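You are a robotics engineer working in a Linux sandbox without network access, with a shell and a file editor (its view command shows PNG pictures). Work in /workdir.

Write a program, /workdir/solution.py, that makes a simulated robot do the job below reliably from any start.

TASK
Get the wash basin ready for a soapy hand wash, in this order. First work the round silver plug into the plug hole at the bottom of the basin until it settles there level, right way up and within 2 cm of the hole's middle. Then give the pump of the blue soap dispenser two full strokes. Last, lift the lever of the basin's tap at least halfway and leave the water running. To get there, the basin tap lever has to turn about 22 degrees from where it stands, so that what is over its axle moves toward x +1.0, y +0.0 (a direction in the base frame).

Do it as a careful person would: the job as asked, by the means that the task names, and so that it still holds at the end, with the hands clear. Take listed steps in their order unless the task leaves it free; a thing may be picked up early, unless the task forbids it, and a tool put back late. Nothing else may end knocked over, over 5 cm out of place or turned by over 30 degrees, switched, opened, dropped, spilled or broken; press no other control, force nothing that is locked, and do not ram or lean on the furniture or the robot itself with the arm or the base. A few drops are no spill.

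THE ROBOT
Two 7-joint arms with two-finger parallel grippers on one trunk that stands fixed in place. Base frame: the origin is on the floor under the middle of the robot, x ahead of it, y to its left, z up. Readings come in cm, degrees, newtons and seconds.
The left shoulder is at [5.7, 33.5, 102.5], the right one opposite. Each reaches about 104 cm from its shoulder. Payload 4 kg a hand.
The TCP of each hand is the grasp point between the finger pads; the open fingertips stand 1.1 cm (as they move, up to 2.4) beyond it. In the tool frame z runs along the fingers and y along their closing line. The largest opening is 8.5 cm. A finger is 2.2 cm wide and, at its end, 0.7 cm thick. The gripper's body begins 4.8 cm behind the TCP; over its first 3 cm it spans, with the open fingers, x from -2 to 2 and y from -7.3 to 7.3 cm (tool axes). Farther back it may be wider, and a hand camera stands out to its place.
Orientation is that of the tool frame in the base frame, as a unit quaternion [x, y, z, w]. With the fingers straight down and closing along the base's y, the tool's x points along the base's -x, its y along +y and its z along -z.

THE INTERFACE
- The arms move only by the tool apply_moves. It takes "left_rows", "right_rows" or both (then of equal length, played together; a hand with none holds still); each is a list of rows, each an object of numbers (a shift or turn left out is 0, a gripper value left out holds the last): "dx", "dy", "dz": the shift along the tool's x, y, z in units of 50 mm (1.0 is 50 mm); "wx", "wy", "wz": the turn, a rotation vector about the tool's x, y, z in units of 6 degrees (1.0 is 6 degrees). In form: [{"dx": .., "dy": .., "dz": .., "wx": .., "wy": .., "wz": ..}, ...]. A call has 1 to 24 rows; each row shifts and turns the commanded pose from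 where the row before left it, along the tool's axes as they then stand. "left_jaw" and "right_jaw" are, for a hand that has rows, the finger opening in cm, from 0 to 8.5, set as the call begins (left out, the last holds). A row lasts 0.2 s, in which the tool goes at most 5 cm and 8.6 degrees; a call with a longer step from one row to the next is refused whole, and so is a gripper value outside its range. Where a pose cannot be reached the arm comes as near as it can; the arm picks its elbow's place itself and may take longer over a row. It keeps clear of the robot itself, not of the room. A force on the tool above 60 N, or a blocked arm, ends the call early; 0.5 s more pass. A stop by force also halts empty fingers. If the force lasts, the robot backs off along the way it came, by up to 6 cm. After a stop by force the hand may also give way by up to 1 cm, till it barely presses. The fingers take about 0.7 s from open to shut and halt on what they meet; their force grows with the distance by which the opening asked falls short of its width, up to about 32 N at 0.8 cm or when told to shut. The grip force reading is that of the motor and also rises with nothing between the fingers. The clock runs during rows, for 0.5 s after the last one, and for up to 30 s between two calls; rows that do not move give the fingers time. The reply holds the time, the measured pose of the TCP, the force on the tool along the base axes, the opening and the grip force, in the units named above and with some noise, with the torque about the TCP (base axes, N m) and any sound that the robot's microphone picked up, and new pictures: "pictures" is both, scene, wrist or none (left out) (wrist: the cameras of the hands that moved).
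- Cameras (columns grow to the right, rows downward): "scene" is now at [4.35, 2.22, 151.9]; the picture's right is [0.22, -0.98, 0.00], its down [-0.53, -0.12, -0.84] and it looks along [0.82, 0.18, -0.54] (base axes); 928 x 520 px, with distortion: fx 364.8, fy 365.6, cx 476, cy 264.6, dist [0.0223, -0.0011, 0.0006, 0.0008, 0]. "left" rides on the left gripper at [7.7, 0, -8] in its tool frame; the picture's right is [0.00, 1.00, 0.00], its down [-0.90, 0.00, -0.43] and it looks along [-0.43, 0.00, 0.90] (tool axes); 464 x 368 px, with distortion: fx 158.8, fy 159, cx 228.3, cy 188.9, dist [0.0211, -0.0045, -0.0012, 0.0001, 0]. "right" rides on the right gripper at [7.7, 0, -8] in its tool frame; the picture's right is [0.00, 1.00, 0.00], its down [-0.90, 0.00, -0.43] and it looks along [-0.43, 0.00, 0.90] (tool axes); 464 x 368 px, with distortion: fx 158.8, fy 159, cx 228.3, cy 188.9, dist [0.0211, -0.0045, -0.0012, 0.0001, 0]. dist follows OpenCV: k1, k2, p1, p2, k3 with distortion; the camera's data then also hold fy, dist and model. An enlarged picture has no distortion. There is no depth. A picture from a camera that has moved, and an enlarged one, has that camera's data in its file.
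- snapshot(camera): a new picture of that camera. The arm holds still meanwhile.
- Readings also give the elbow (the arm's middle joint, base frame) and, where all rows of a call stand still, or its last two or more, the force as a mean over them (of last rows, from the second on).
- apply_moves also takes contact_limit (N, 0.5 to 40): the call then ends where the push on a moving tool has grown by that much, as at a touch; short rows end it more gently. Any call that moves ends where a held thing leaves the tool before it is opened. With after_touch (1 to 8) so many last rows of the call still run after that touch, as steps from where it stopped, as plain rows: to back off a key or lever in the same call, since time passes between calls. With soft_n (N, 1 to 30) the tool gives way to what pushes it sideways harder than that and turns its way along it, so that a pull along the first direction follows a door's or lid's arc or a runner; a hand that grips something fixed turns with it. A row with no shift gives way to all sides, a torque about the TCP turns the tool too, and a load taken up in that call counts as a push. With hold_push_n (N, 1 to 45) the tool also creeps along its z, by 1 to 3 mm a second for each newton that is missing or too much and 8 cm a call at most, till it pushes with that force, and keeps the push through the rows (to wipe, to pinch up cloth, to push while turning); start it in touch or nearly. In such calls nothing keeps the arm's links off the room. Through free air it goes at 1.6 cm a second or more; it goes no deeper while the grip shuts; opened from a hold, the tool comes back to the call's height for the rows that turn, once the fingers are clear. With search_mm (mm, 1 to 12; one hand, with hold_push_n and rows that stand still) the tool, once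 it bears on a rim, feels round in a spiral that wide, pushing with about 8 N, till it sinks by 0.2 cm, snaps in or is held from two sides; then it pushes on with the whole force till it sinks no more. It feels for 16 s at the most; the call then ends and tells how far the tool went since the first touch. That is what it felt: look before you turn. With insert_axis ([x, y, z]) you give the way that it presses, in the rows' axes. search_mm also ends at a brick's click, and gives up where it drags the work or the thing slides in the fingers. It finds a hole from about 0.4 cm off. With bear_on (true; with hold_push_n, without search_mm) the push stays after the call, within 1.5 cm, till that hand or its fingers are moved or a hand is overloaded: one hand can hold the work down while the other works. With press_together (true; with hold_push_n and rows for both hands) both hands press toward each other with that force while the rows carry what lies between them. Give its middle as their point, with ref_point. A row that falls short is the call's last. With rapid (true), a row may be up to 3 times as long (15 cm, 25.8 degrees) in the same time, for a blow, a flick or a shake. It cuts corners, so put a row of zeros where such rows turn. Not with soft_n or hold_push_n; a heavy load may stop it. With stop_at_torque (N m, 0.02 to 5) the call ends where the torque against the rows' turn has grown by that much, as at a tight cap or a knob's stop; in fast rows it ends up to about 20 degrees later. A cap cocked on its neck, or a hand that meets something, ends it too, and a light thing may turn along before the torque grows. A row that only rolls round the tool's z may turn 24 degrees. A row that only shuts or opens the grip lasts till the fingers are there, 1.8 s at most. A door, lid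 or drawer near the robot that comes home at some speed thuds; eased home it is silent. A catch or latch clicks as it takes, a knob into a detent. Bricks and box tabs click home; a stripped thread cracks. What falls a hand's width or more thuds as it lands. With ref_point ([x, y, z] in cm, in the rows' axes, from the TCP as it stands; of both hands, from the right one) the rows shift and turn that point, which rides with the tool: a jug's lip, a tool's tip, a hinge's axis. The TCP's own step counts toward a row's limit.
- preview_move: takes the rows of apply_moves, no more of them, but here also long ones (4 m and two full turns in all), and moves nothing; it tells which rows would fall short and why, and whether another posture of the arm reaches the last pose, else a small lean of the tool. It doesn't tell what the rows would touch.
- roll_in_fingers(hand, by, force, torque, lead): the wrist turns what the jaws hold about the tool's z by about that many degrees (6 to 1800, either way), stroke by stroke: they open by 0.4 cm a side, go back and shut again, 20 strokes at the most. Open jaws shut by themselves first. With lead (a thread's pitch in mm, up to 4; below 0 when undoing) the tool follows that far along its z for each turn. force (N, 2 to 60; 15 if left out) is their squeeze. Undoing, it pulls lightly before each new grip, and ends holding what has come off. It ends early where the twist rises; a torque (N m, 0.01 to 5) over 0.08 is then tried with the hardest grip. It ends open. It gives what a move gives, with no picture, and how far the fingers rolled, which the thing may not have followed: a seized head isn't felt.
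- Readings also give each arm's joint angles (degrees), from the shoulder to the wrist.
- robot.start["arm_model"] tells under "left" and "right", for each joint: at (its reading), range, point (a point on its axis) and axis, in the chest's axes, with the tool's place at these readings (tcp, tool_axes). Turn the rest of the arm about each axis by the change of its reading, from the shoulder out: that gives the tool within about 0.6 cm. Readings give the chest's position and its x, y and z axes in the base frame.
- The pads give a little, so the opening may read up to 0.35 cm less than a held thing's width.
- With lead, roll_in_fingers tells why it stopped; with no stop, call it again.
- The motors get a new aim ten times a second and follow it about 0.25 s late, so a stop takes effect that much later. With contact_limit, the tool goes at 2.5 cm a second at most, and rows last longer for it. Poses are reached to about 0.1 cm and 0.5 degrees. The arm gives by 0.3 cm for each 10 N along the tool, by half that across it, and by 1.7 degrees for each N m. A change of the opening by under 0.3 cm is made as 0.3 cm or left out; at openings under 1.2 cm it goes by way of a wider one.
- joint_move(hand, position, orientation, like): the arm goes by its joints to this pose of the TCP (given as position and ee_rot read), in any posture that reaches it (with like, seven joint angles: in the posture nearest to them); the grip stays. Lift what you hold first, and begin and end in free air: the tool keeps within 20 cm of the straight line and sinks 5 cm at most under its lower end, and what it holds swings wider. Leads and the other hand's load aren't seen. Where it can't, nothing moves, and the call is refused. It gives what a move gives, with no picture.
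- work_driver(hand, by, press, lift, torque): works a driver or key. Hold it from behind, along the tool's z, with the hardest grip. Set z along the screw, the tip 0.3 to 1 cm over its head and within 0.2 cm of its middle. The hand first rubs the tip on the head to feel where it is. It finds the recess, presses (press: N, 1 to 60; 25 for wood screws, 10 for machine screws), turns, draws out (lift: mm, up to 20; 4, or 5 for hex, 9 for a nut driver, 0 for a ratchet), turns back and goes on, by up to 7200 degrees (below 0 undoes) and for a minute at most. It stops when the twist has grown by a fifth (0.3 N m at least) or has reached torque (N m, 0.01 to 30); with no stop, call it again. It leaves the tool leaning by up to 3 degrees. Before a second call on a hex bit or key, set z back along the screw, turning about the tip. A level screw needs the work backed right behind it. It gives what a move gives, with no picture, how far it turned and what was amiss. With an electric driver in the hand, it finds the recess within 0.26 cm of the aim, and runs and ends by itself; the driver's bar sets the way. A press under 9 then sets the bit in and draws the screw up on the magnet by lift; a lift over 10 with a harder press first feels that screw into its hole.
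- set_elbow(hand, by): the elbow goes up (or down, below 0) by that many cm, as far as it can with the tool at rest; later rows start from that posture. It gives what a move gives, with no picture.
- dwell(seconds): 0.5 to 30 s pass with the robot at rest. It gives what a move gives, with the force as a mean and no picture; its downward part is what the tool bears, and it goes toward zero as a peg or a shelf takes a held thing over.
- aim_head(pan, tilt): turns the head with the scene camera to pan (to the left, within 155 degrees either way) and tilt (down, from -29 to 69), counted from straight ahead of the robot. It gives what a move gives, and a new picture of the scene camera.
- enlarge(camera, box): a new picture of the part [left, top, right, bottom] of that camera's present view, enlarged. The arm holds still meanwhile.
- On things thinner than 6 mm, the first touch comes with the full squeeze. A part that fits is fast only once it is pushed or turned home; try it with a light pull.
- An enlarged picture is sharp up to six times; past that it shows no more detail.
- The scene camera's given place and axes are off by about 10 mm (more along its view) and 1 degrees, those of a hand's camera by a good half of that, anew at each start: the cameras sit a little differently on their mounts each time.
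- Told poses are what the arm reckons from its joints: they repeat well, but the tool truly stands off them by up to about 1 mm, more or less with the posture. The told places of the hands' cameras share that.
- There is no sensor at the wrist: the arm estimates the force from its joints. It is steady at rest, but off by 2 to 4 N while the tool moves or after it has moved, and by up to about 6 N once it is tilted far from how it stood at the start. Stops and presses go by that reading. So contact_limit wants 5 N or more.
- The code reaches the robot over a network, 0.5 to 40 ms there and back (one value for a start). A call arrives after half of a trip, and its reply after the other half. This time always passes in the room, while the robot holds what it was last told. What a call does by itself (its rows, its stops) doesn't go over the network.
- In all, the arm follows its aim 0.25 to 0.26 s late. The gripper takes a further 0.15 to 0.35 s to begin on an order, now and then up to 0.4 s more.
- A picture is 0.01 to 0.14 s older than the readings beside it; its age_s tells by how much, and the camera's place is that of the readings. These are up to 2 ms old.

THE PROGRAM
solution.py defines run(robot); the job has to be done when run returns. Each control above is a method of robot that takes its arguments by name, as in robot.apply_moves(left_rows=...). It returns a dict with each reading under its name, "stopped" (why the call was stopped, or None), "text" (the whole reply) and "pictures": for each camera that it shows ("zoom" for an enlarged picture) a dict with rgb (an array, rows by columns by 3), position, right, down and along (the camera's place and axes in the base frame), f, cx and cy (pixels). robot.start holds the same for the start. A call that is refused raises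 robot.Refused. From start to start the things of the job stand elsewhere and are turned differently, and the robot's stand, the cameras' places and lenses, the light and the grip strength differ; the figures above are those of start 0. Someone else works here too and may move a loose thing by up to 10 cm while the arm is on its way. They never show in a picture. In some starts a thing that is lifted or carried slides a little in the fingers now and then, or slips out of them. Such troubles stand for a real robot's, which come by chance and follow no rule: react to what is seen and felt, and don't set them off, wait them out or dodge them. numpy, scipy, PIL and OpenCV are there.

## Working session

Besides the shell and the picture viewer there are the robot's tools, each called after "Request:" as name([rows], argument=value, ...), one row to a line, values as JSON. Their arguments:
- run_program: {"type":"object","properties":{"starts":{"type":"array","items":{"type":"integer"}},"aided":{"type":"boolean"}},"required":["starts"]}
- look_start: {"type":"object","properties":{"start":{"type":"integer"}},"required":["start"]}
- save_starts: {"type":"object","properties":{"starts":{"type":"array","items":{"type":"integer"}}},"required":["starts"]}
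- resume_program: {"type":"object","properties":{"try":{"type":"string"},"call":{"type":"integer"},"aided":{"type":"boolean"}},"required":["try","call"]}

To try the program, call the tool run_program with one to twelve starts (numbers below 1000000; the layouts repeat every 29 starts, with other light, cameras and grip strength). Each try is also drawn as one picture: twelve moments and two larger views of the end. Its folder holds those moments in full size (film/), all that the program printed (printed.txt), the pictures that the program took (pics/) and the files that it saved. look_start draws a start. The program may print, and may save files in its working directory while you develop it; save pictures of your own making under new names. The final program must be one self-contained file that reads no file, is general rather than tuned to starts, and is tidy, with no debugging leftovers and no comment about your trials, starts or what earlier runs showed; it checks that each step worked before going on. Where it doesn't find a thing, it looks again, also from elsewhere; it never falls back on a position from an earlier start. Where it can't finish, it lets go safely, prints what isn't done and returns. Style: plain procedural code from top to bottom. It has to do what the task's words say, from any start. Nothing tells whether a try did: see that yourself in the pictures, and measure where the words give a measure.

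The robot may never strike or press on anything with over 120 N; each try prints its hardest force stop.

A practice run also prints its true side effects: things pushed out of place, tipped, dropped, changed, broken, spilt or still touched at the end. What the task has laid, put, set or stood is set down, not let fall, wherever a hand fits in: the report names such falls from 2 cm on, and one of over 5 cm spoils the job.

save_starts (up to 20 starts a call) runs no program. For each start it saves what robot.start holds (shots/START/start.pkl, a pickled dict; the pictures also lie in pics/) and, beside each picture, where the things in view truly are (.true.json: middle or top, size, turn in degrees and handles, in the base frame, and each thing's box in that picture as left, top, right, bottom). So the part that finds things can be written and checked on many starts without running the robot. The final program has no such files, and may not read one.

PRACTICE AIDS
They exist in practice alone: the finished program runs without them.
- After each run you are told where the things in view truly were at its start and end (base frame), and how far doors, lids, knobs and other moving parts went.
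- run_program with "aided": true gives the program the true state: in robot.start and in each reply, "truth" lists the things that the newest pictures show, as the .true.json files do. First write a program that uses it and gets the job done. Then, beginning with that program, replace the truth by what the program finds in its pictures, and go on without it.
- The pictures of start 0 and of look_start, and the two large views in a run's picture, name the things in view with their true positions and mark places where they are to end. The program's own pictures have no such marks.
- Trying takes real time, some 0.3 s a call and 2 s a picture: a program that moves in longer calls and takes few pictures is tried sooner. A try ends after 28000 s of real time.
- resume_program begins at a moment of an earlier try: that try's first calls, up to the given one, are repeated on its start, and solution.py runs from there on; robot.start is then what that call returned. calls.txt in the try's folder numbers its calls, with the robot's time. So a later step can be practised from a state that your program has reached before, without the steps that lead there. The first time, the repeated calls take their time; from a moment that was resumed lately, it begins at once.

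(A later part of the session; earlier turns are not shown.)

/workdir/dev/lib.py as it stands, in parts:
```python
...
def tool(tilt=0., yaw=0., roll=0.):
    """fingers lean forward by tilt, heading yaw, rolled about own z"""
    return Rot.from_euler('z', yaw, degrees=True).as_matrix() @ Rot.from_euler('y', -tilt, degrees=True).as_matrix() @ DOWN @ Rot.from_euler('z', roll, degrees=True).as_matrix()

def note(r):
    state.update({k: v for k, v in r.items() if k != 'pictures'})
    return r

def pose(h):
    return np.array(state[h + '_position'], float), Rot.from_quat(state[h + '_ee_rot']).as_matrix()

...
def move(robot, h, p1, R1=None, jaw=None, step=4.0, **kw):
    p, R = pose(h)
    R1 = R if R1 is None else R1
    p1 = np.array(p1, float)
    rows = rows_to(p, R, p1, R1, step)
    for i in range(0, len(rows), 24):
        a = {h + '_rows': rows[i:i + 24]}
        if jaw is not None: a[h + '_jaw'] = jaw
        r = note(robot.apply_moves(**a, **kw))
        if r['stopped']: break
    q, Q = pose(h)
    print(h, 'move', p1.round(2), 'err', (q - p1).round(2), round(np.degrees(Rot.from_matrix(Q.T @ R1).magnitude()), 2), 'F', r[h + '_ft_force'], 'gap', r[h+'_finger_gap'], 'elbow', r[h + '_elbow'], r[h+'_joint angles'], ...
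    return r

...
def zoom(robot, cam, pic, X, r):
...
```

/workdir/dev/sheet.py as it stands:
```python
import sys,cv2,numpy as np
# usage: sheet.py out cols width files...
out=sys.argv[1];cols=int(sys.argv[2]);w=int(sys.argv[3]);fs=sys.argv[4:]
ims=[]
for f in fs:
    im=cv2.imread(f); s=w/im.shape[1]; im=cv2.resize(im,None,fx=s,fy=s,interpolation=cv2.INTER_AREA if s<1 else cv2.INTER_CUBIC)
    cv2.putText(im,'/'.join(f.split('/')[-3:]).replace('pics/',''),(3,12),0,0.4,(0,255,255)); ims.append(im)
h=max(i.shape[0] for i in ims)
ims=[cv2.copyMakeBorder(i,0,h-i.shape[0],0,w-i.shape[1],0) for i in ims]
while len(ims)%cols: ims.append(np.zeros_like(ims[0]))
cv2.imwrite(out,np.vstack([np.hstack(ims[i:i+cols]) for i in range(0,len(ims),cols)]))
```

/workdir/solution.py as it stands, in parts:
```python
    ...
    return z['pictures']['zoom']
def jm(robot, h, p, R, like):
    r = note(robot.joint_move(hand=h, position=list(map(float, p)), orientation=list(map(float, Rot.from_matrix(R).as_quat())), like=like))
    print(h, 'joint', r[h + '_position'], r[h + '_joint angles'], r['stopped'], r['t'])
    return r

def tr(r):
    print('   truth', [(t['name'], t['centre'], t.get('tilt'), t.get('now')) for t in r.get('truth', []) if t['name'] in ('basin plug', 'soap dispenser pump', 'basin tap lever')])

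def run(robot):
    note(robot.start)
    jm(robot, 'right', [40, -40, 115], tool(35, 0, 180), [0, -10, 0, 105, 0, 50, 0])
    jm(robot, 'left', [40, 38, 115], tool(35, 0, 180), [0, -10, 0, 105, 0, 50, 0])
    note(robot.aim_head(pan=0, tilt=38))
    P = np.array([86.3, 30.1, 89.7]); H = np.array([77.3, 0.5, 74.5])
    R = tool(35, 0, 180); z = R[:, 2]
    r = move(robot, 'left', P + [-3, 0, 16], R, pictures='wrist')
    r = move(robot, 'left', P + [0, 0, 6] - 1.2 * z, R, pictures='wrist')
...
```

View /workdir/pics/a.png

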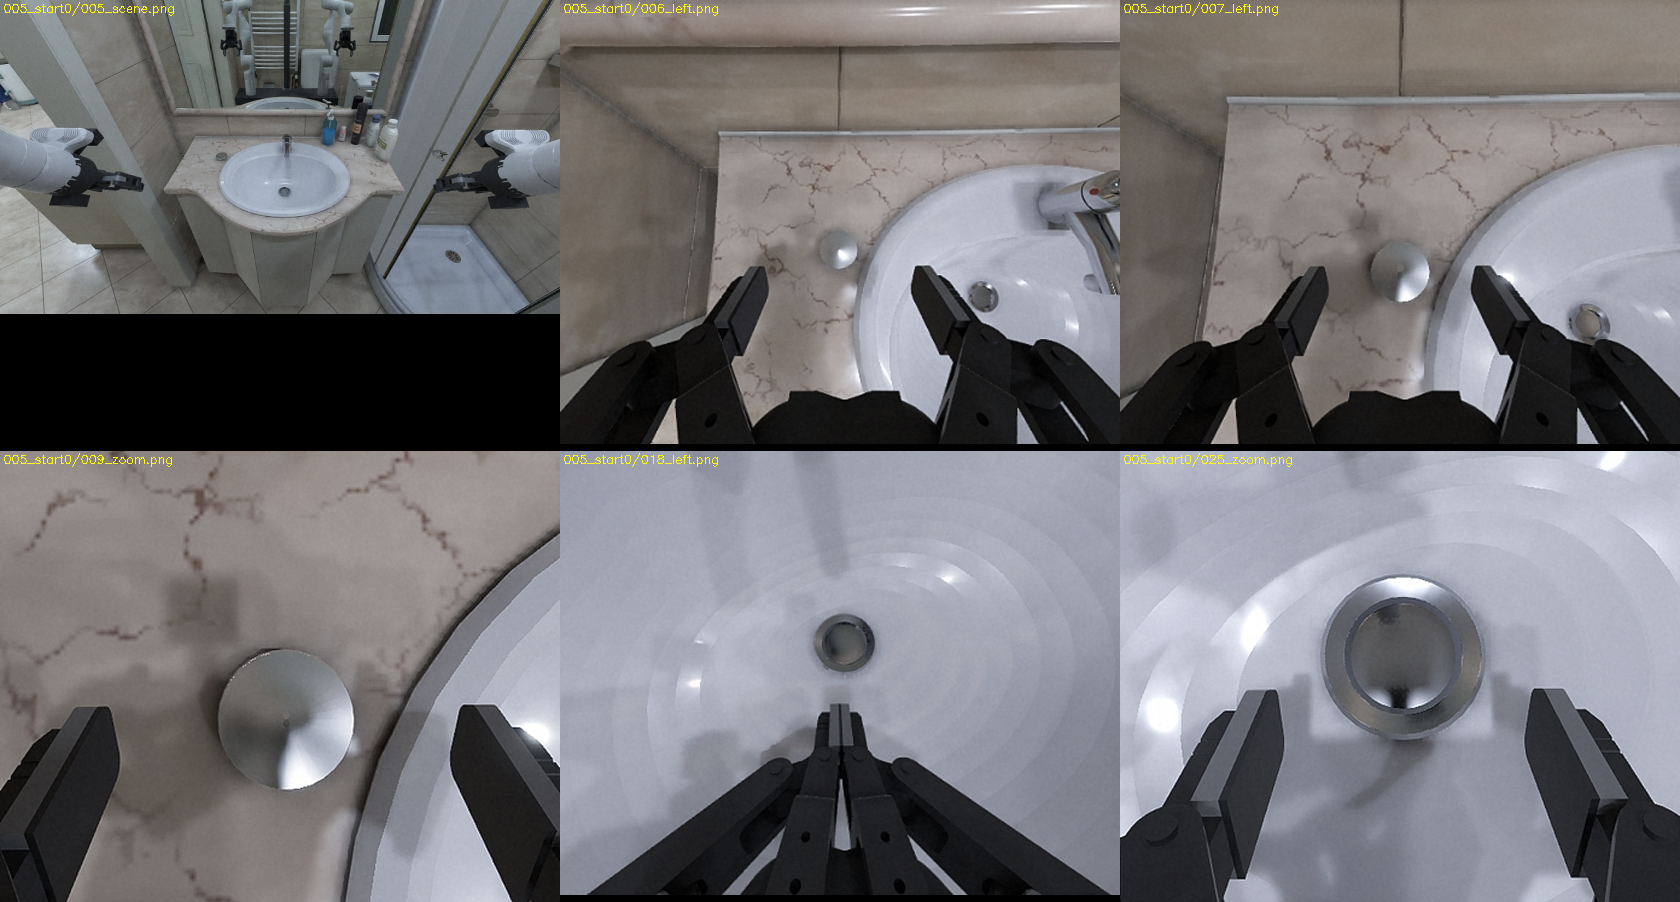

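```bash
cd /workdir; python3 - <<'EOF'
s=open('dev/lib.py').read()
s=s.replace("""print(h, 'move', p1.round(2), 'err', (q - p1).round(2), round(np.degrees(Rot.from_matrix(Q.T @ R1).magnitude()), 2), 'F', r[h + '_ft_force'], 'gap', r[h+'_finger_gap'], 'elbow', r[h + '_elbow'], r[h+'_joint angles'], r['stopped'])""",
"""print(r['t'], h[0], q.round(2), 'err', (q - p1).round(2), round(np.degrees(Rot.from_matrix(Q.T @ R1).magnitude()), 1), 'F', r[h + '_ft_force'], 'gap', r[h+'_finger_gap'], np.round(r[h+'_joint angles']).astype(int), (r['stopped'] or '')[:18])""")
s+='''
def jm(robot, h, p, R, like):
    r = note(robot.joint_move(hand=h, position=list(map(float, p)), orientation=list(map(float, Rot.from_matrix(R).as_quat())), like=like))
    print(h, 'joint', r[h + '_position'], r[h + '_joint angles'], r['stopped'], r['t'])
    return r

TR = {}
def tr(r, *names):
    for t in r.get('truth', []): TR[t['name']] = t
    print('   truth', [(t['name'], t['centre'], t.get('tilt'), t.get('now')) for t in r.get('truth', []) if any(n in t['name'] for n in names)])

def jaw(robot, h, w, n=4, **kw):
    r = note(robot.apply_moves(**{h + '_rows': [{}] * n, h + '_jaw': w}, **kw))
    print(r['t'], 'jaw', w, r[h + '_finger_gap'], r[h + '_grasp_force'], 'F', r.get(h + '_mean force'), r[h + '_position'], r['stopped'])
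    return r
'''
open('dev/lib.py','w').write(s)
EOF
cat > dev/e2.py <<'EOF'
def run(robot):
    note(robot.start); tr(robot.start)
    jm(robot, 'right', [40, -40, 115], tool(35, 0, 180), [0, -10, 0, 105, 0, 50, 0])
    jm(robot, 'left', [40, 38, 115], tool(35, 0, 180), [0, -10, 0, 105, 0, 50, 0])
    tr(note(robot.aim_head(pan=0, tilt=38)), 'plug')
    piv = np.array(TR['basin tap lever']['pivot'])
    H = piv + [-16.2, 1, -20.4]
    R = tool(38, 0, 180); z = R[:, 2]
    for k in range(3):
        P = np.array(TR['basin plug']['centre']) + [0, 0, .7]
        r = move(robot, 'left', P + [0, 0, 6] - 1.2 * z, R, jaw=7, pictures='wrist'); tr(r, 'plug')
        P = np.array(TR['basin plug']['centre']) + [0, 0, .7]
        r = move(robot, 'left', P - 1.2 * z + [0, 0, 2.5], R)
        r = move(robot, 'left', P - 1.2 * z, R, step=0.5, contact_limit=6)
        r = jaw(robot, 'left', 0, 5, pictures='wrist'); tr(r, 'plug')
        if r['left_finger_gap'] > 4: break
    r = move(robot, 'left', P - 1.2 * z + [0, 0, 3.5], R, pictures='wrist'); tr(r, 'plug')
    robot.enlarge(camera='left', box=[130, 130, 330, 290])
    R = tool(38, -22, 180); z = R[:, 2]
    r = move(robot, 'left', H + [-1, 20, 19.5], R)
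    r = move(robot, 'left', H + [-7, 3.5, 7.5], R, pictures='both'); tr(r, 'plug')
    r = move(robot, 'left', H - 1.2 * z + [-2, 0.8, 4.5], R)
    r = move(robot, 'left', H - 1.2 * z + [0, 0, 3.0], R, step=1, contact_limit=8, pictures='both'); tr(r, 'plug')
    r = move(robot, 'left', H - 1.2 * z + [0, 0, -1], R, step=0.3, contact_limit=6, pictures='wrist'); tr(r, 'plug')
    r = jaw(robot, 'left', 6.5, pictures='wrist'); tr(r, 'plug')
    r = move(robot, 'left', H - 1.2 * z + [-2, 0.8, 5.5], R, pictures='wrist'); tr(r, 'plug')
    robot.enlarge(camera='left', box=[130, 130, 330, 290])
    r = move(robot, 'left', H + [-11, 4, 23], R)
    r = move(robot, 'left', [45, 35, 112], tool(35, 0, 180), pictures='scene'); tr(r, 'plug')
    # pump
    U = np.array(TR['soap dispenser pump']['handles'][0])
    R = tool(68, 8, 180); z = R[:, 2]
    r = move(robot, 'right', U + [-12, -2, 5], R, jaw=8.5, pictures='wrist'); tr(r, 'soap')
    robot.enlarge(camera='right', box=[130, 60, 330, 220])
    U = np.array(TR['soap dispenser pump']['handles'][0])
    tip = R @ [-0.8, 0, 2.3]
    r = move(robot, 'right', U - tip + [0, 0, 1.5], R, jaw=0, pictures='wrist'); tr(r, 'soap')
    for k in range(10):
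        r = move(robot, 'right', U - tip + [0, 0, 0.6 - 0.3 * k], R, pictures='wrist'); tr(r, 'soap')
        if r['right_ft_force'][2] > 35: break
    r = move(robot, 'right', U - tip + [0, 0, 1.5], R, pictures='wrist'); tr(r, 'soap')
    r = move(robot, 'right', U - tip + [0, 0, -2.5], R, step=0.3, contact_limit=30, pictures='wrist'); tr(r, 'soap')
    r = move(robot, 'right', U - tip + [0, 0, 1.5], R, pictures='wrist'); tr(r, 'soap')
    r = move(robot, 'right', U + [-15, 0, 5], R, jaw=8.5, pictures='wrist'); tr(r, 'soap')
    # lever
    R = tool(60, 0, 180); z = R[:, 2]
    L = piv + [-5.7, 0, 1.5]
    r = move(robot, 'right', L + [-8, 0, 5], R, pictures='wrist'); tr(r, 'lever')
    robot.enlarge(camera='right', box=[130, 80, 330, 240])
    r = move(robot, 'right', L - 1.2 * z + [-2, 0, 2], R, jaw=4.5, pictures='wrist'); tr(r, 'lever')
    r = move(robot, 'right', L - 1.2 * z + [0, 0, 0.2], R, step=0.5, contact_limit=6, pictures='wrist'); tr(r, 'lever')
    r = jaw(robot, 'right', 0, 5, pictures='wrist'); tr(r, 'lever')
    p0, R0 = pose('right')
    for a in (5, 10, 15, 20, 25):
        Q = Rot.from_euler('y', a, degrees=True).as_matrix()
        r = move(robot, 'right', piv + Q @ (p0 - piv), Q @ R0, pictures='wrist'); tr(r, 'lever')
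    r = jaw(robot, 'right', 4.5)
    p, R = pose('right')
    r = move(robot, 'right', p - 6 * R[:, 2], pictures='wrist'); tr(r, 'lever')
    r = move(robot, 'right', L + [-8, 0, 5], R0, jaw=8.5, pictures='wrist'); tr(r, 'lever')
    r = move(robot, 'right', [45, -35, 112], tool(35, 0, 180), pictures='scene'); tr(r, 'plug', 'lever')
    zoom(robot, 'scene', r['pictures']['scene'], piv + [-10, 0, -8], 18)
EOF
cat dev/lib.py dev/e2.py > solution.py
```

```text
(no output)
```

Request:
run_program(starts=[4], aided=true)

```text
start 4: the program ran to its end; ended at 85 s after 51 calls; force stops 0; side effects: none; picture: runs/006_start4/film.png
truly, at the start (base frame, cm): basin plug middle [82.4, 41.2, 89.0], turned 17.0 degrees; soap dispenser pump middle [98.9, -15.2, 105.7], slid to -0.0 (shut 0.0, open 1.4); basin tap lever middle [91.6, -0.5, 95.7], turned to -0.0 degrees (shut 0.0, open 28.0)
truly, at the end (base frame, cm): basin plug middle [77.4, 0.5, 75.5], turned -6.0 degrees; soap dispenser pump middle [98.9, -15.2, 105.7], slid to -0.0 (shut 0.0, open 1.4); basin tap lever middle [92.0, -0.5, 96.3], turned to 20.3 degrees (shut 0.0, open 28.0); shower gel flip cap middle [87.4, -39.5, 106.8], turned to -0.0 degrees (shut 0.0, open 130.0); shower wall-side door middle [81.0, -58.7, 101.7], turned to 31.0 degrees (shut 0.0, open 36.0)
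truly, parts that move: soap dispenser pump slides from 0 (shut) to 14 (open) mm: -0 at the start, -0 to 3.2 on the way, -0 at the end; basin tap lever turns from 0 (shut) to 28 (open) degrees: -0 at the start, -0 to 20.3 on the way, 20.3 at the end; vanity first door turns from 0 (shut) to 88 (open) degrees: 0 at the start, 0 to 0 on the way, 0 at the end; vanity centre door turns from 0 (shut) to 88 (open) degrees: 0 at the start, 0 to 0 on the way, 0 at the end; vanity second door turns from 0 (shut) to 88 (open) degrees: 0 at the start, 0 to 0 on the way, 0 at the end; vanity fourth door turns from 0 (shut) to 88 (open) degrees: 0 at the start, 0 to 0 on the way, 0 at the end; shower gel flip cap turns from 0 (shut) to 130 (open) degrees: -0 at the start, -0 to -0 on the way, -0 at the end; shampoo flip cap turns from 0 (shut) to 130 (open) degrees: -0 at the start, -0 to -0 on the way, -0 at the end
 0.03 -0.07  0.02] 0.3 F [-0.5, -2.5, -1.8] gap 8.53 [ 60  53  53  76 -19  12 -26] 
   truth [('basin tap lever', [91.6, -0.5, 95.7], None, -0.0)]
65.4 r [84.81 -0.35 99.05] err [0.05 0.15 0.05] 0.2 F [-2.4, -2.2, -1.4] gap 4.52 [ 54  59  50  65 -20  15 -26] 
   truth [('basin tap lever', [91.6, -0.5, 95.7], None, -0.0)]
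67.3 r [86.74 -0.48 97.21] err [-0.02  0.02  0.01] 0.3 F [-1.6, -1.8, -2.0] gap 4.52 [ 50  62  49  62 -20  15 -26] 
   truth [('basin tap lever', [91.6, -0.5, 95.7], None, -0.0)]
69.4 jaw 0 2.21 37.2 F [-1.45, -1.87, -3.18] [86.73, -0.5, 97.16] None
   truth [('basin tap lever', [91.6, -0.5, 95.7], None, 0.0)]
70.2 r [86.8  -0.48 97.37] err [-0.15  0.02 -0.37] 0.4 F [-5.6, -1.2, -5.4] gap 2.21 [ 47  61  46  55 -20  25 -24] 
   truth [('basin tap lever', [91.6, -0.5, 95.7], None, 0.1)]
70.9 r [87.01 -0.46 97.86] err [-0.22  0.04 -0.44] 0.6 F [-8.7, -0.7, -7.1] gap 2.21 [ 43  61  43  46 -20  36 -23] 
   truth [('basin tap lever', [91.7, -0.5, 95.8], None, 3.6)]
71.7 r [87.29 -0.45 98.41] err [-0.26  0.05 -0.43] 0.6 F [-14.7, -1.5, -6.3] gap 2.21 [ 39  63  42  35 -21  47 -23] 
   truth [('basin tap lever', [91.8, -0.5, 96.0], None, 9.0)]
72.5 r [87.67 -0.44 99.06] err [-0.24  0.06 -0.28] 0.0 F [-16.7, -3.4, -4.8] gap 2.21 [ 32  68  40  16 -22  63 -24] 
   truth [('basin tap lever', [91.9, -0.5, 96.2], None, 15.6)]
73.6 r [87.94 -0.43 99.38] err [-0.38  0.07 -0.43] 4.1 F [-12.4, -0.3, -4.3] gap 2.21 [ 28  72  42   3 -24  71 -27] 
   truth [('basin tap lever', [92.0, -0.5, 96.3], None, 20.3)]
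76.2 jaw 4.5 4.47 0.0 F [-1.67, -1.51, -0.62] [87.94, -0.43, 99.38] None
78.4 r [ 84.7   -0.82 105.26] err [ 0.52 -0.35  1.2 ] 1.4 F [-1.4, -1.9, -1.5] gap 4.45 [ 36  59  42  26 -22  62 -22] 
   truth [('basin tap lever', [92.0, -0.5, 96.3], None, 20.3)]
80.0 r [ 79.82  -0.54 101.37] err [ 0.02 -0.04 -0.03] 0.4 F [-1.4, -0.8, -3.0] gap 8.48 [ 60  53  53  76 -21  12 -24] 
   truth [('basin tap lever', [92.0, -0.5, 96.3], None, 20.3)]
84.5 r [ 44.86 -34.92 111.91] err [-0.14  0.08 -0.09] 0.3 F [-1.5, -0.8, -0.7] gap 8.48 [133  17 156 116 -26  49  33] 
   truth [('basin plug', [77.4, 0.5, 75.5], 0, None), ('basin tap lever', [92.0, -0.5, 96.3], None, 20.3)]
zoom scene [417, 209, 538, 331] {'position': array([  4.22,  -0.  , 150.99]), 'right': array([-2.e-04, -1.e+00,  0.e+00]), 'down': array([-6.152e-01,  1.000e-04, -7.883e-01]), 'along': array([ 7.883e-01, -2.000e-04, -6.152e-01]), 'f': 1460.6, 'cx': 457.7, 'cy': 236.1, 'age_s': 0.033, 'rgb': (518, 928, 3)}
```

```bash
cd /workdir/runs/006_start4; head -n 75 printed.txt | sed -e "s/soap dispenser //g" -e "s/basin //g" | cut -c1-170; ls pics/*.png | sed 's/pics.//' | tr '\n' ' '
```

```text
   truth []
right joint [40.04, -40.02, 115.03] [-3.8, -19.9, 11.8, 112.7, -6.2, 53.3, 18.4] None 7.2
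left joint [39.97, 38.01, 115.03] [-0.9, -20.8, 9.7, 113.3, -3.7, 52.8, 12.1] None 15.1
   truth [('plug', [82.4, 41.2, 89.0], 0, None)]
19.3 l [81.74 41.04 96.61] err [ 0.08 -0.16 -0.04] 0.4 F [0.0, -3.2, -1.3] gap 7.05 [ -3  43  10  71 -23  31  24] 
   truth [('plug', [82.4, 41.2, 89.0], 0, None)]
20.2 l [81.6  41.18 93.14] err [-0.06 -0.02 -0.01] 0.2 F [0.0, -1.6, -1.5] gap 7.05 [ -5  44   7  74 -25  25  27] 
21.7 l [81.69 41.25 90.64] err [ 0.03  0.05 -0.01] 0.3 F [0.0, -2.5, -1.0] gap 7.05 [ -6  46   6  76 -25  22  28] 
23.8 jaw 0 5.36 36.9 F [0.3, -2.03, -1.19] [81.69, 41.21, 90.65] None
   truth [('plug', [82.4, 41.2, 89.0], 0, None)]
24.5 l [81.59 41.2  93.94] err [-0.07  0.   -0.21] 0.2 F [-0.5, -1.9, -2.4] gap 5.36 [ -4  44   8  74 -24  27  26] 
   truth [('plug', [82.3, 41.2, 92.3], 0, None)]
26.4 l [76.36 20.53 94.33] err [0.06 0.03 0.33] 0.4 F [0.2, -1.7, -1.2] gap 5.36 [  3  39  -4  83 -21  23  33] 
28.9 l [70.29  4.1  81.95] err [-0.01  0.1  -0.05] 0.3 F [-1.6, -1.7, -0.5] gap 5.36 [ 28  48   4  92 -24   2  20] 
   truth [('plug', [70.9, 3.8, 80.3], 0, None)]
30.0 l [74.63  1.51 79.98] err [ 0.01 -0.07  0.03] 0.3 F [0.1, -1.6, -1.3] gap 5.36 [ 30  55   8  81 -25   7  18] 
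31.5 l [76.6   0.77 78.38] err [-0.02 -0.01 -0.07] 0.3 F [-1.7, -1.8, -0.6] gap 5.36 [ 29  58   8  76 -25   9  18] 
   truth [('plug', [77.3, 0.5, 76.7], 0, None)]
33.7 l [76.76  0.78 77.15] err [0.14 0.   2.7 ] 0.3 F [-0.6, -3.1, 1.6] gap 5.36 [ 29  60   7  75 -25   8  18] stopped in row 8 (
   truth [('plug', [77.4, 0.5, 75.5], 0, None)]
36.2 jaw 6.5 6.55 0.0 F [0.61, -1.9, 0.46] [76.53, 0.68, 77.04] None
   truth [('plug', [77.4, 0.5, 75.5], 0, None)]
37.1 l [74.65  1.6  81.04] err [0.03 0.02 0.09] 0.3 F [0.6, -1.8, -0.5] gap 6.55 [ 30  54   8  81 -24   8  18] 
   truth [('plug', [77.4, 0.5, 75.5], 0, None)]
38.8 l [66.29  4.48 97.49] err [-0.01 -0.02 -0.01] 0.2 F [-0.3, -1.6, -1.0] gap 6.55 [ 39  31  18  93 -20  21  12] 
41.5 l [ 45.16  35.01 112.07] err [0.16 0.01 0.07] 0.4 F [-0.6, -1.9, -1.6] gap 6.55 [ 43 -18  34 115  20  46 -16] 
   truth [('plug', [77.4, 0.5, 75.5], 0, None)]
45.0 r [ 87.74 -17.66 111.38] err [-0.06  0.04  0.08] 0.2 F [-0.2, -2.1, -2.1] gap 8.53 [16 38  8 76  1 -2 -6] 
   truth [('pump', [98.9, -15.2, 105.7], None, -0.0), ('soap dispenser', [99.8, -15.7, 95.6], 0, None)]
46.7 r [ 98.03 -15.97 109.41] err [ 0.05 -0.01  0.01] 0.4 F [-2.6, -2.4, -2.5] gap 0.0 [14 54  7 48  0 10 -6] 
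   truth [('pump', [98.9, -15.2, 105.7], None, -0.0), ('soap dispenser', [99.8, -15.7, 95.6], 0, None)]
47.4 r [ 97.97 -15.94 108.45] err [-0.01  0.02 -0.05] 0.3 F [-0.4, -3.2, -2.1] gap 0.0 [13 54  5 48  0 10 -5] 
   truth [('pump', [98.9, -15.2, 105.7], None, -0.0), ('soap dispenser', [99.8, -15.7, 95.6], 0, None)]
48.1 r [ 97.98 -15.96 108.32] err [-0.   -0.    0.12] 0.3 F [-1.3, -1.8, -0.3] gap 0.0 [14 54  7 49  0  9 -6] 
   truth [('pump', [98.9, -15.2, 105.7], None, -0.0), ('soap dispenser', [99.8, -15.7, 95.6], 0, None)]
48.9 r [ 98.01 -16.02 108.23] err [ 0.03 -0.06  0.33] 0.4 F [-1.3, -1.4, 2.2] gap 0.0 [13 54  5 48  1  9 -5] 
   truth [('pump', [98.9, -15.2, 105.7], None, -0.0), ('soap dispenser', [99.8, -15.7, 95.6], 0, None)]
49.6 r [ 97.99 -16.   108.19] err [ 0.01 -0.04  0.59] 0.9 F [-3.6, -2.2, 6.1] gap 0.0 [14 54  7 50  0  8 -6] 
   truth [('pump', [99.0, -15.2, 105.7], None, -0.0), ('soap dispenser', [99.8, -15.7, 95.7], 0, None)]
50.3 r [ 97.99 -16.02 108.13] err [ 0.01 -0.06  0.83] 1.1 F [-0.7, -1.8, 9.2] gap 0.0 [14 54  6 50  0  7 -6] 
   truth [('pump', [98.9, -15.2, 105.7], None, 0.01), ('soap dispenser', [99.8, -15.7, 95.6], 0, None)]
51.1 r [ 97.99 -16.01 107.85] err [ 0.01 -0.05  0.85] 0.5 F [-3.1, -5.4, 15.5] gap 0.0 [14 55  6 49  0  8 -6] 
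   truth [('pump', [98.9, -15.2, 105.4], None, 0.31), ('soap dispenser', [99.8, -15.7, 95.6], 0, None)]
52.3 r [ 98.09 -15.98 108.16] err [ 0.11 -0.02  1.46] 1.6 F [-0.6, -3.0, 3.0] gap 0.0 [14 54  7 50  0  6 -6] stopped in row 1 (
   truth [('pump', [98.9, -15.2, 105.7], None, -0.0), ('soap dispenser', [99.8, -15.7, 95.7], 0, None)]
53.0 r [ 98.1  -15.98 107.98] err [ 0.12 -0.02  1.58] 1.7 F [0.9, -1.9, 12.0] gap 0.0 [14 55  7 50  0  6 -6] 
   truth [('pump', [98.9, -15.2, 105.6], None, 0.15), ('soap dispenser', [99.8, -15.7, 95.7], 0, None)]
54.2 r [ 98.08 -16.   108.15] err [ 0.1  -0.04  2.05] 1.8 F [-3.3, -1.6, 2.2] gap 0.0 [14 54  7 50  0  6 -6] stopped in row 1 (
   truth [('pump', [99.0, -15.2, 105.7], None, -0.0), ('soap dispenser', [99.8, -15.7, 95.7], 0, None)]
55.0 r [ 98.06 -15.99 107.78] err [ 0.08 -0.03  1.98] 1.8 F [-3.0, -4.0, 14.8] gap 0.0 [14 55  7 51  0  5 -6] 
   truth [('pump', [98.9, -15.2, 105.4], None, 0.32), ('soap dispenser', [99.8, -15.7, 95.6], 0, None)]
55.7 r [ 98.03 -15.94 108.23] err [ 0.05  0.02 -1.17] 1.1 F [2.7, -2.5, 8.1] gap 0.0 [14 55  6 47  0 12 -6] 
   truth [('pump', [98.8, -15.2, 105.8], None, -0.0), ('soap dispenser', [99.7, -15.7, 95.7], 0, None)]
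58.7 r [ 98.15 -15.93 108.14] err [0.17 0.03 2.74] 2.4 F [-0.3, -0.9, 3.4] gap 0.0 [14 55  8 51  0  4 -7] stopped in row 10 
   truth [('pump', [98.9, -15.2, 105.7], None, -0.0), ('soap dispenser', [99.8, -15.7, 95.7], 0, None)]
59.5 r [ 97.98 -16.02 108.63] err [-0.   -0.06 -0.77] 0.9 F [-0.9, -0.9, 0.1] gap 0.0 [14 54  6 47  0 12 -6] 
   truth [('pump', [98.9, -15.2, 105.7], None, -0.0), ('soap dispenser', [99.8, -15.7, 95.6], 0, None)]
60.9 r [ 84.73 -15.77 111.29] err [-0.07 -0.07 -0.01] 0.1 F [-0.6, -0.9, -2.3] gap 8.53 [23 35 14 82 -1 -4 -8] 
   truth [('pump', [98.9, -15.2, 105.7], None, -0.0), ('soap dispenser', [99.8, -15.7, 95.6], 0, None)]
63.2 r [ 79.83  -0.57 101.42] err [ 0.03 -0.07  0.02] 0.3 F [-0.5, -2.5, -1.8] gap 8.53 [ 60  53  53  76 -19  12 -26] 
   truth [('tap lever', [91.6, -0.5, 95.7], None, -0.0)]
65.4 r [84.81 -0.35 99.05] err [0.05 0.15 0.05] 0.2 F [-2.4, -2.2, -1.4] gap 4.52 [ 54  59  50  65 -20  15 -26] 
   truth [('tap lever', [91.6, -0.5, 95.7], None, -0.0)]
67.3 r [86.74 -0.48 97.21] err [-0.02  0.02  0.01] 0.3 F [-1.6, -1.8, -2.0] gap 4.52 [ 50  62  49  62 -20  15 -26] 
   truth [('tap lever', [91.6, -0.5, 95.7], None, -0.0)]
69.4 jaw 0 2.21 37.2 F [-1.45, -1.87, -3.18] [86.73, -0.5, 97.16] None
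   truth [('tap lever', [91.6, -0.5, 95.7], None, 0.0)]
70.2 r [86.8  -0.48 97.37] err [-0.15  0.02 -0.37] 0.4 F [-5.6, -1.2, -5.4] gap 2.21 [ 47  61  46  55 -20  25 -24] 
   truth [('tap lever', [91.6, -0.5, 95.7], None, 0.1)]
70.9 r [87.01 -0.46 97.86] err [-0.22  0.04 -0.44] 0.6 F [-8.7, -0.7, -7.1] gap 2.21 [ 43  61  43  46 -20  36 -23] 
   truth [('tap lever', [91.7, -0.5, 95.8], None, 3.6)]
71.7 r [87.29 -0.45 98.41] err [-0.26  0.05 -0.43] 0.6 F [-14.7, -1.5, -6.3] gap 2.21 [ 39  63  42  35 -21  47 -23] 
   truth [('tap lever', [91.8, -0.5, 96.0], None, 9.0)]
72.5 r [87.67 -0.44 99.06] err [-0.24  0.06 -0.28] 0.0 F [-16.7, -3.4, -4.8] gap 2.21 [ 32  68  40  16 -22  63 -24] 
   truth [('tap lever', [91.9, -0.5, 96.2], None, 15.6)]
000_left.png 000_right.png 000_scene.png 005_scene.png 006_left.png 010_left.png 011_left.png 012_zoom.png 014_left.png 014_scene.png 016_left.png 016_scene.png 017_left.png 018_left.png 019_left.png 021_zoom.png 023_scene.png 024_right.png 025_zoom.png 026_right.png 028_right.png 029_right.png 030_right.png 031_right.png 032_right.png 033_right.png 034_right.png 036_right.png 037_right.png 038_right.png 039_right.png 040_right.png 042_right.png 043_right.png 044_right.png 045_zoom.png 046_right.png 048_right.png 049_right.png 050_right.png 051_right.png 053_right.png 054_right.png 055_right.png 058_right.png 059_right.png 060_scene.png 061_zoom.png 
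```

```bash
cd /workdir; P=runs/006_start4/pics; python3 dev/sheet.py pics/a.png 3 560 $P/012_zoom.png $P/021_zoom.png $P/025_zoom.png $P/026_right.png $P/032_right.png $P/033_right.png $P/045_zoom.png $P/049_right.png $P/061_zoom.png; sed -n 20,36p runs/006_start4/calls.txt | tr '\n' ';'
```

```text
20 45.0 s apply_moves;21 45.0 s enlarge;22 46.7 s apply_moves;23 47.4 s apply_moves;24 48.1 s apply_moves;25 48.9 s apply_moves;26 49.6 s apply_moves;27 50.3 s apply_moves;28 51.1 s apply_moves;29 52.3 s apply_moves;30 53.0 s apply_moves;31 54.2 s apply_moves;32 55.0 s apply_moves;33 55.7 s apply_moves;34 58.7 s apply_moves;35 59.5 s apply_moves;36 60.9 s apply_moves;
```

View /workdir/pics/a.png

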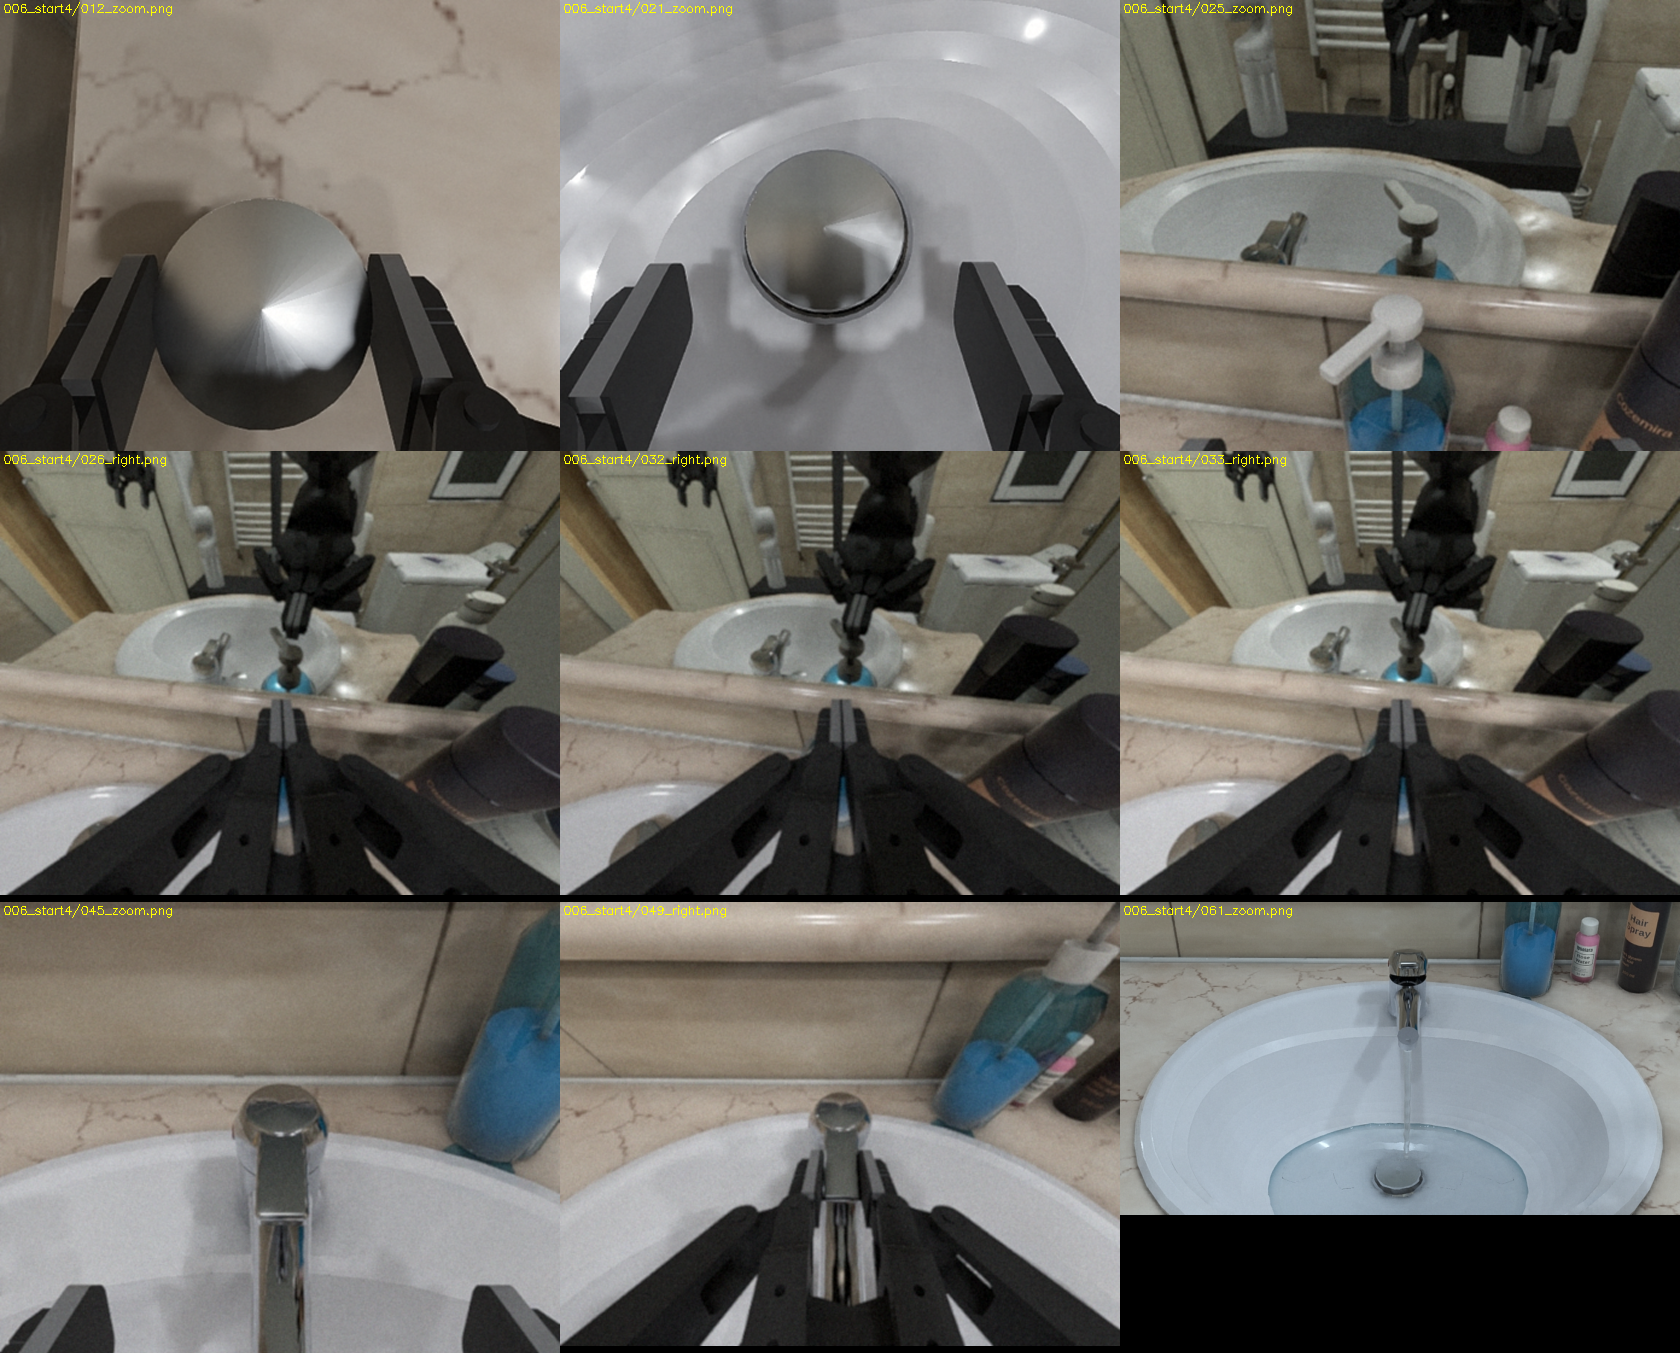

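```bash
cd /workdir; cat > dev/e3.py <<'EOF'
def brief(r, h):
    print('   ', r['t'], r[h+'_position'], r[h+'_ee_rot'], 'F', r[h+'_ft_force'], r.get(h+'_mean force'), 'T', r[h+'_wrist_torque'], r['stopped'], [l for l in r['text'].split('\n') if ':' not in l or 'sound' in l or 'hear' in l])
    tr(r, 'soap')

def row(R, d):
    v = R.T @ np.array(d, float) / 5
    return {'dx': float(v[0]), 'dy': float(v[1]), 'dz': float(v[2])}

def run(robot):
    note(robot.start)
    p, R = pose('right')
    r = note(robot.apply_moves(right_rows=[row(R, [0, 0, -.3])] * 8, contact_limit=5, pictures='wrist')); brief(r, 'right')
    for k in range(9):
        r = note(robot.apply_moves(right_rows=[row(R, [0, 0, -.2])] * 2 + [{}] * 3, pictures='wrist')); brief(r, 'right')
        if r['stopped']: break
    r = note(robot.apply_moves(right_rows=[row(R, [0, 0, .5])] * 7 + [{}] * 3, pictures='wrist')); brief(r, 'right')
    r = note(robot.apply_moves(right_rows=[row(R, [0, 0, -.3])] * 8, contact_limit=5, pictures='wrist')); brief(r, 'right')
    r = note(robot.apply_moves(right_rows=[row(R, [0, 0, -.3])] * 9 + [{}] * 3, pictures='wrist')); brief(r, 'right')
    r = note(robot.apply_moves(right_rows=[row(R, [0, 0, .5])] * 7 + [{}] * 3, pictures='wrist')); brief(r, 'right')
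EOF
cat dev/lib.py dev/e3.py > solution.py
```

```text
(no output)
```

Request:
resume_program(try="runs/006_start4", call=22, aided=true)

```text
start 4: the program ran to its end; ended at 72 s after 14 calls; force stops 0; side effects: none; picture: runs/007_start4/film.png
truly, at the start (base frame, cm): basin plug middle [82.4, 41.2, 89.0], turned 17.0 degrees; soap dispenser pump middle [98.9, -15.2, 105.7], slid to -0.0 (shut 0.0, open 1.4); basin tap lever middle [91.6, -0.5, 95.7], turned to -0.0 degrees (shut 0.0, open 28.0)
truly, at the end (base frame, cm): basin plug middle [77.4, 0.5, 75.5], turned -6.0 degrees; soap dispenser pump middle [98.9, -15.2, 105.7], slid to -0.0 (shut 0.0, open 1.4); basin tap lever middle [91.6, -0.5, 95.7], turned to -0.0 degrees (shut 0.0, open 28.0); soap dispenser middle [99.8, -15.7, 95.6], turned -120.0 degrees; hair spray can cap middle [100.0, -30.0, 107.0], turned -135.0 degrees; mini rose water bottle cap middle [101.5, -23.3, 95.7], turned -110.0 degrees; hair spray can middle [100.0, -30.0, 97.9], turned -135.0 degrees; mini rose water bottle middle [101.5, -23.3, 92.0], turned -110.0 degrees; shampoo bottle middle [97.8, -36.7, 95.5], turned -160.0 degrees; shower gel bottle middle [87.4, -39.5, 97.0], turned -168.0 degrees
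truly, parts that move: soap dispenser pump slides from 0 (shut) to 14 (open) mm: -0 at the start, -0 to 4.6 on the way, -0 at the end; basin tap lever turns from 0 (shut) to 28 (open) degrees: -0 at the start, -0 to -0 on the way, -0 at the end; vanity first door turns from 0 (shut) to 88 (open) degrees: 0 at the start, 0 to 0 on the way, 0 at the end; vanity centre door turns from 0 (shut) to 88 (open) degrees: 0 at the start, 0 to 0 on the way, 0 at the end; vanity second door turns from 0 (shut) to 88 (open) degrees: 0 at the start, 0 to 0 on the way, 0 at the end; vanity fourth door turns from 0 (shut) to 88 (open) degrees: 0 at the start, 0 to 0 on the way, 0 at the end; shower gel flip cap turns from 0 (shut) to 130 (open) degrees: -0 at the start, -0 to -0 on the way, -0 at the end; shampoo flip cap turns from 0 (shut) to 130 (open) degrees: -0 at the start, -0 to -0 on the way, -0 at the end
15.2, 105.7], None, -0.0), ('soap dispenser', [99.8, -15.7, 95.6], 0, None)]
    56.2 [97.95, -15.99, 108.1] [0.818, 0.054, 0.571, -0.041] F [-3.7, -2.8, 11.2] [-3.76, -2.76, 11.22] T [0.12, -0.48, 0.61] None []
   truth [('soap dispenser pump', [98.9, -15.2, 105.7], None, 0.02), ('soap dispenser', [99.8, -15.7, 95.7], 0, None)]
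    57.8 [97.96, -15.98, 107.98] [0.817, 0.054, 0.572, -0.041] F [-4.4, -3.7, 12.8] [-4.53, -3.7, 12.63] T [0.12, -0.66, 0.75] None []
   truth [('soap dispenser pump', [98.9, -15.2, 105.6], None, 0.14), ('soap dispenser', [99.8, -15.7, 95.7], 0, None)]
    59.3 [97.94, -15.99, 107.84] [0.816, 0.054, 0.573, -0.041] F [-4.5, -4.3, 14.9] [-4.47, -4.28, 14.91] T [0.26, -0.45, 0.8] None []
   truth [('soap dispenser pump', [98.9, -15.2, 105.5], None, 0.24), ('soap dispenser', [99.8, -15.7, 95.7], 0, None)]
    60.8 [97.94, -16.01, 107.72] [0.815, 0.054, 0.576, -0.042] F [-5.8, -4.7, 16.5] [-5.76, -4.72, 16.53] T [0.2, -0.6, 0.84] None []
   truth [('soap dispenser pump', [98.9, -15.2, 105.4], None, 0.36), ('soap dispenser', [99.8, -15.7, 95.7], 0, None)]
    62.4 [97.94, -16.0, 107.62] [0.813, 0.053, 0.578, -0.041] F [-3.7, -3.5, 18.9] [-3.69, -3.53, 18.85] T [-0.05, -0.63, 0.75] None []
   truth [('soap dispenser pump', [98.9, -15.2, 105.3], None, 0.46), ('soap dispenser', [99.8, -15.7, 95.6], 0, None)]
    64.9 [97.94, -15.99, 108.22] [0.826, 0.055, 0.56, -0.04] F [-1.0, -0.9, 1.1] [-0.76, -1.04, 0.93] T [-0.22, -0.47, 0.36] None []
   truth [('soap dispenser pump', [98.9, -15.3, 105.7], None, -0.0), ('soap dispenser', [99.8, -15.7, 95.7], 0, None)]
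    66.4 [97.98, -16.0, 108.2] [0.823, 0.054, 0.564, -0.04] F [-0.8, -0.2, -2.1] None T [0.09, -0.68, 0.33] stopped in row 5 (right hand): the force on the tool changed by as much as was asked; the commanded pose now lies on the row's line, as far along as the tool got []
   truth [('soap dispenser pump', [98.9, -15.2, 105.7], None, -0.0), ('soap dispenser', [99.8, -15.7, 95.7], 0, None)]
    69.4 [97.92, -15.99, 107.85] [0.815, 0.054, 0.575, -0.04] F [-2.4, -3.2, 14.9] [-2.43, -3.24, 14.83] T [0.02, -0.86, 0.54] None []
   truth [('soap dispenser pump', [98.9, -15.2, 105.5], None, 0.25), ('soap dispenser', [99.8, -15.7, 95.6], 0, None)]
    71.9 [97.77, -16.0, 108.97] [0.827, 0.056, 0.558, -0.039] F [-1.1, -1.2, -1.5] [-0.99, -1.04, -1.61] T [-0.18, -0.34, 0.39] None []
   truth [('soap dispenser pump', [98.9, -15.2, 105.7], None, -0.0), ('soap dispenser', [99.8, -15.7, 95.6], 0, None)]
```

```bash
cd /workdir; d=$(ls -d runs/* | tail -1); sed -e "s/soap dispenser //g" $d/printed.txt | cut -c1-400
```

```text
    48.6 [97.99, -15.98, 108.22] [0.824, 0.055, 0.562, -0.039] F [-2.0, -2.0, 0.4] None T [-0.04, -0.16, 0.51] stopped in row 7 (right hand): the force on the tool changed by as much as was asked; the commanded pose now lies on the row's line, as far along as the tool got []
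   truth [('pump', [98.9, -15.2, 105.7], None, -0.0), ('soap dispenser', [99.8, -15.7, 95.6], 0, None)]
    50.1 [98.0, -15.98, 108.21] [0.825, 0.055, 0.561, -0.04] F [-1.9, -2.0, 1.8] [-1.96, -1.96, 1.76] T [0.12, -0.32, 0.6] None []
   truth [('pump', [98.9, -15.2, 105.7], None, -0.0), ('soap dispenser', [99.8, -15.7, 95.6], 0, None)]
    51.6 [97.98, -15.98, 108.19] [0.823, 0.054, 0.564, -0.04] F [-2.0, -2.1, 4.4] [-1.99, -2.06, 4.42] T [0.12, -0.37, 0.61] None []
   truth [('pump', [98.9, -15.2, 105.7], None, -0.0), ('soap dispenser', [99.8, -15.7, 95.6], 0, None)]
    53.2 [97.97, -15.99, 108.17] [0.822, 0.054, 0.566, -0.04] F [-2.7, -2.3, 6.7] [-2.65, -2.29, 6.69] T [0.12, -0.41, 0.59] None []
   truth [('pump', [98.9, -15.2, 105.7], None, -0.0), ('soap dispenser', [99.8, -15.7, 95.6], 0, None)]
    54.7 [97.96, -15.99, 108.13] [0.82, 0.054, 0.569, -0.041] F [-3.1, -2.5, 9.1] [-3.07, -2.49, 9.06] T [0.13, -0.45, 0.6] None []
   truth [('pump', [98.9, -15.2, 105.7], None, -0.0), ('soap dispenser', [99.8, -15.7, 95.6], 0, None)]
    56.2 [97.95, -15.99, 108.1] [0.818, 0.054, 0.571, -0.041] F [-3.7, -2.8, 11.2] [-3.76, -2.76, 11.22] T [0.12, -0.48, 0.61] None []
   truth [('pump', [98.9, -15.2, 105.7], None, 0.02), ('soap dispenser', [99.8, -15.7, 95.7], 0, None)]
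    57.8 [97.96, -15.98, 107.98] [0.817, 0.054, 0.572, -0.041] F [-4.4, -3.7, 12.8] [-4.53, -3.7, 12.63] T [0.12, -0.66, 0.75] None []
   truth [('pump', [98.9, -15.2, 105.6], None, 0.14), ('soap dispenser', [99.8, -15.7, 95.7], 0, None)]
    59.3 [97.94, -15.99, 107.84] [0.816, 0.054, 0.573, -0.041] F [-4.5, -4.3, 14.9] [-4.47, -4.28, 14.91] T [0.26, -0.45, 0.8] None []
   truth [('pump', [98.9, -15.2, 105.5], None, 0.24), ('soap dispenser', [99.8, -15.7, 95.7], 0, None)]
    60.8 [97.94, -16.01, 107.72] [0.815, 0.054, 0.576, -0.042] F [-5.8, -4.7, 16.5] [-5.76, -4.72, 16.53] T [0.2, -0.6, 0.84] None []
   truth [('pump', [98.9, -15.2, 105.4], None, 0.36), ('soap dispenser', [99.8, -15.7, 95.7], 0, None)]
    62.4 [97.94, -16.0, 107.62] [0.813, 0.053, 0.578, -0.041] F [-3.7, -3.5, 18.9] [-3.69, -3.53, 18.85] T [-0.05, -0.63, 0.75] None []
   truth [('pump', [98.9, -15.2, 105.3], None, 0.46), ('soap dispenser', [99.8, -15.7, 95.6], 0, None)]
    64.9 [97.94, -15.99, 108.22] [0.826, 0.055, 0.56, -0.04] F [-1.0, -0.9, 1.1] [-0.76, -1.04, 0.93] T [-0.22, -0.47, 0.36] None []
   truth [('pump', [98.9, -15.3, 105.7], None, -0.0), ('soap dispenser', [99.8, -15.7, 95.7], 0, None)]
    66.4 [97.98, -16.0, 108.2] [0.823, 0.054, 0.564, -0.04] F [-0.8, -0.2, -2.1] None T [0.09, -0.68, 0.33] stopped in row 5 (right hand): the force on the tool changed by as much as was asked; the commanded pose now lies on the row's line, as far along as the tool got []
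   truth [('pump', [98.9, -15.2, 105.7], None, -0.0), ('soap dispenser', [99.8, -15.7, 95.7], 0, None)]
    69.4 [97.92, -15.99, 107.85] [0.815, 0.054, 0.575, -0.04] F [-2.4, -3.2, 14.9] [-2.43, -3.24, 14.83] T [0.02, -0.86, 0.54] None []
   truth [('pump', [98.9, -15.2, 105.5], None, 0.25), ('soap dispenser', [99.8, -15.7, 95.6], 0, None)]
    71.9 [97.77, -16.0, 108.97] [0.827, 0.056, 0.558, -0.039] F [-1.1, -1.2, -1.5] [-0.99, -1.04, -1.61] T [-0.18, -0.34, 0.39] None []
   truth [('pump', [98.9, -15.2, 105.7], None, -0.0), ('soap dispenser', [99.8, -15.7, 95.6], 0, None)]
```

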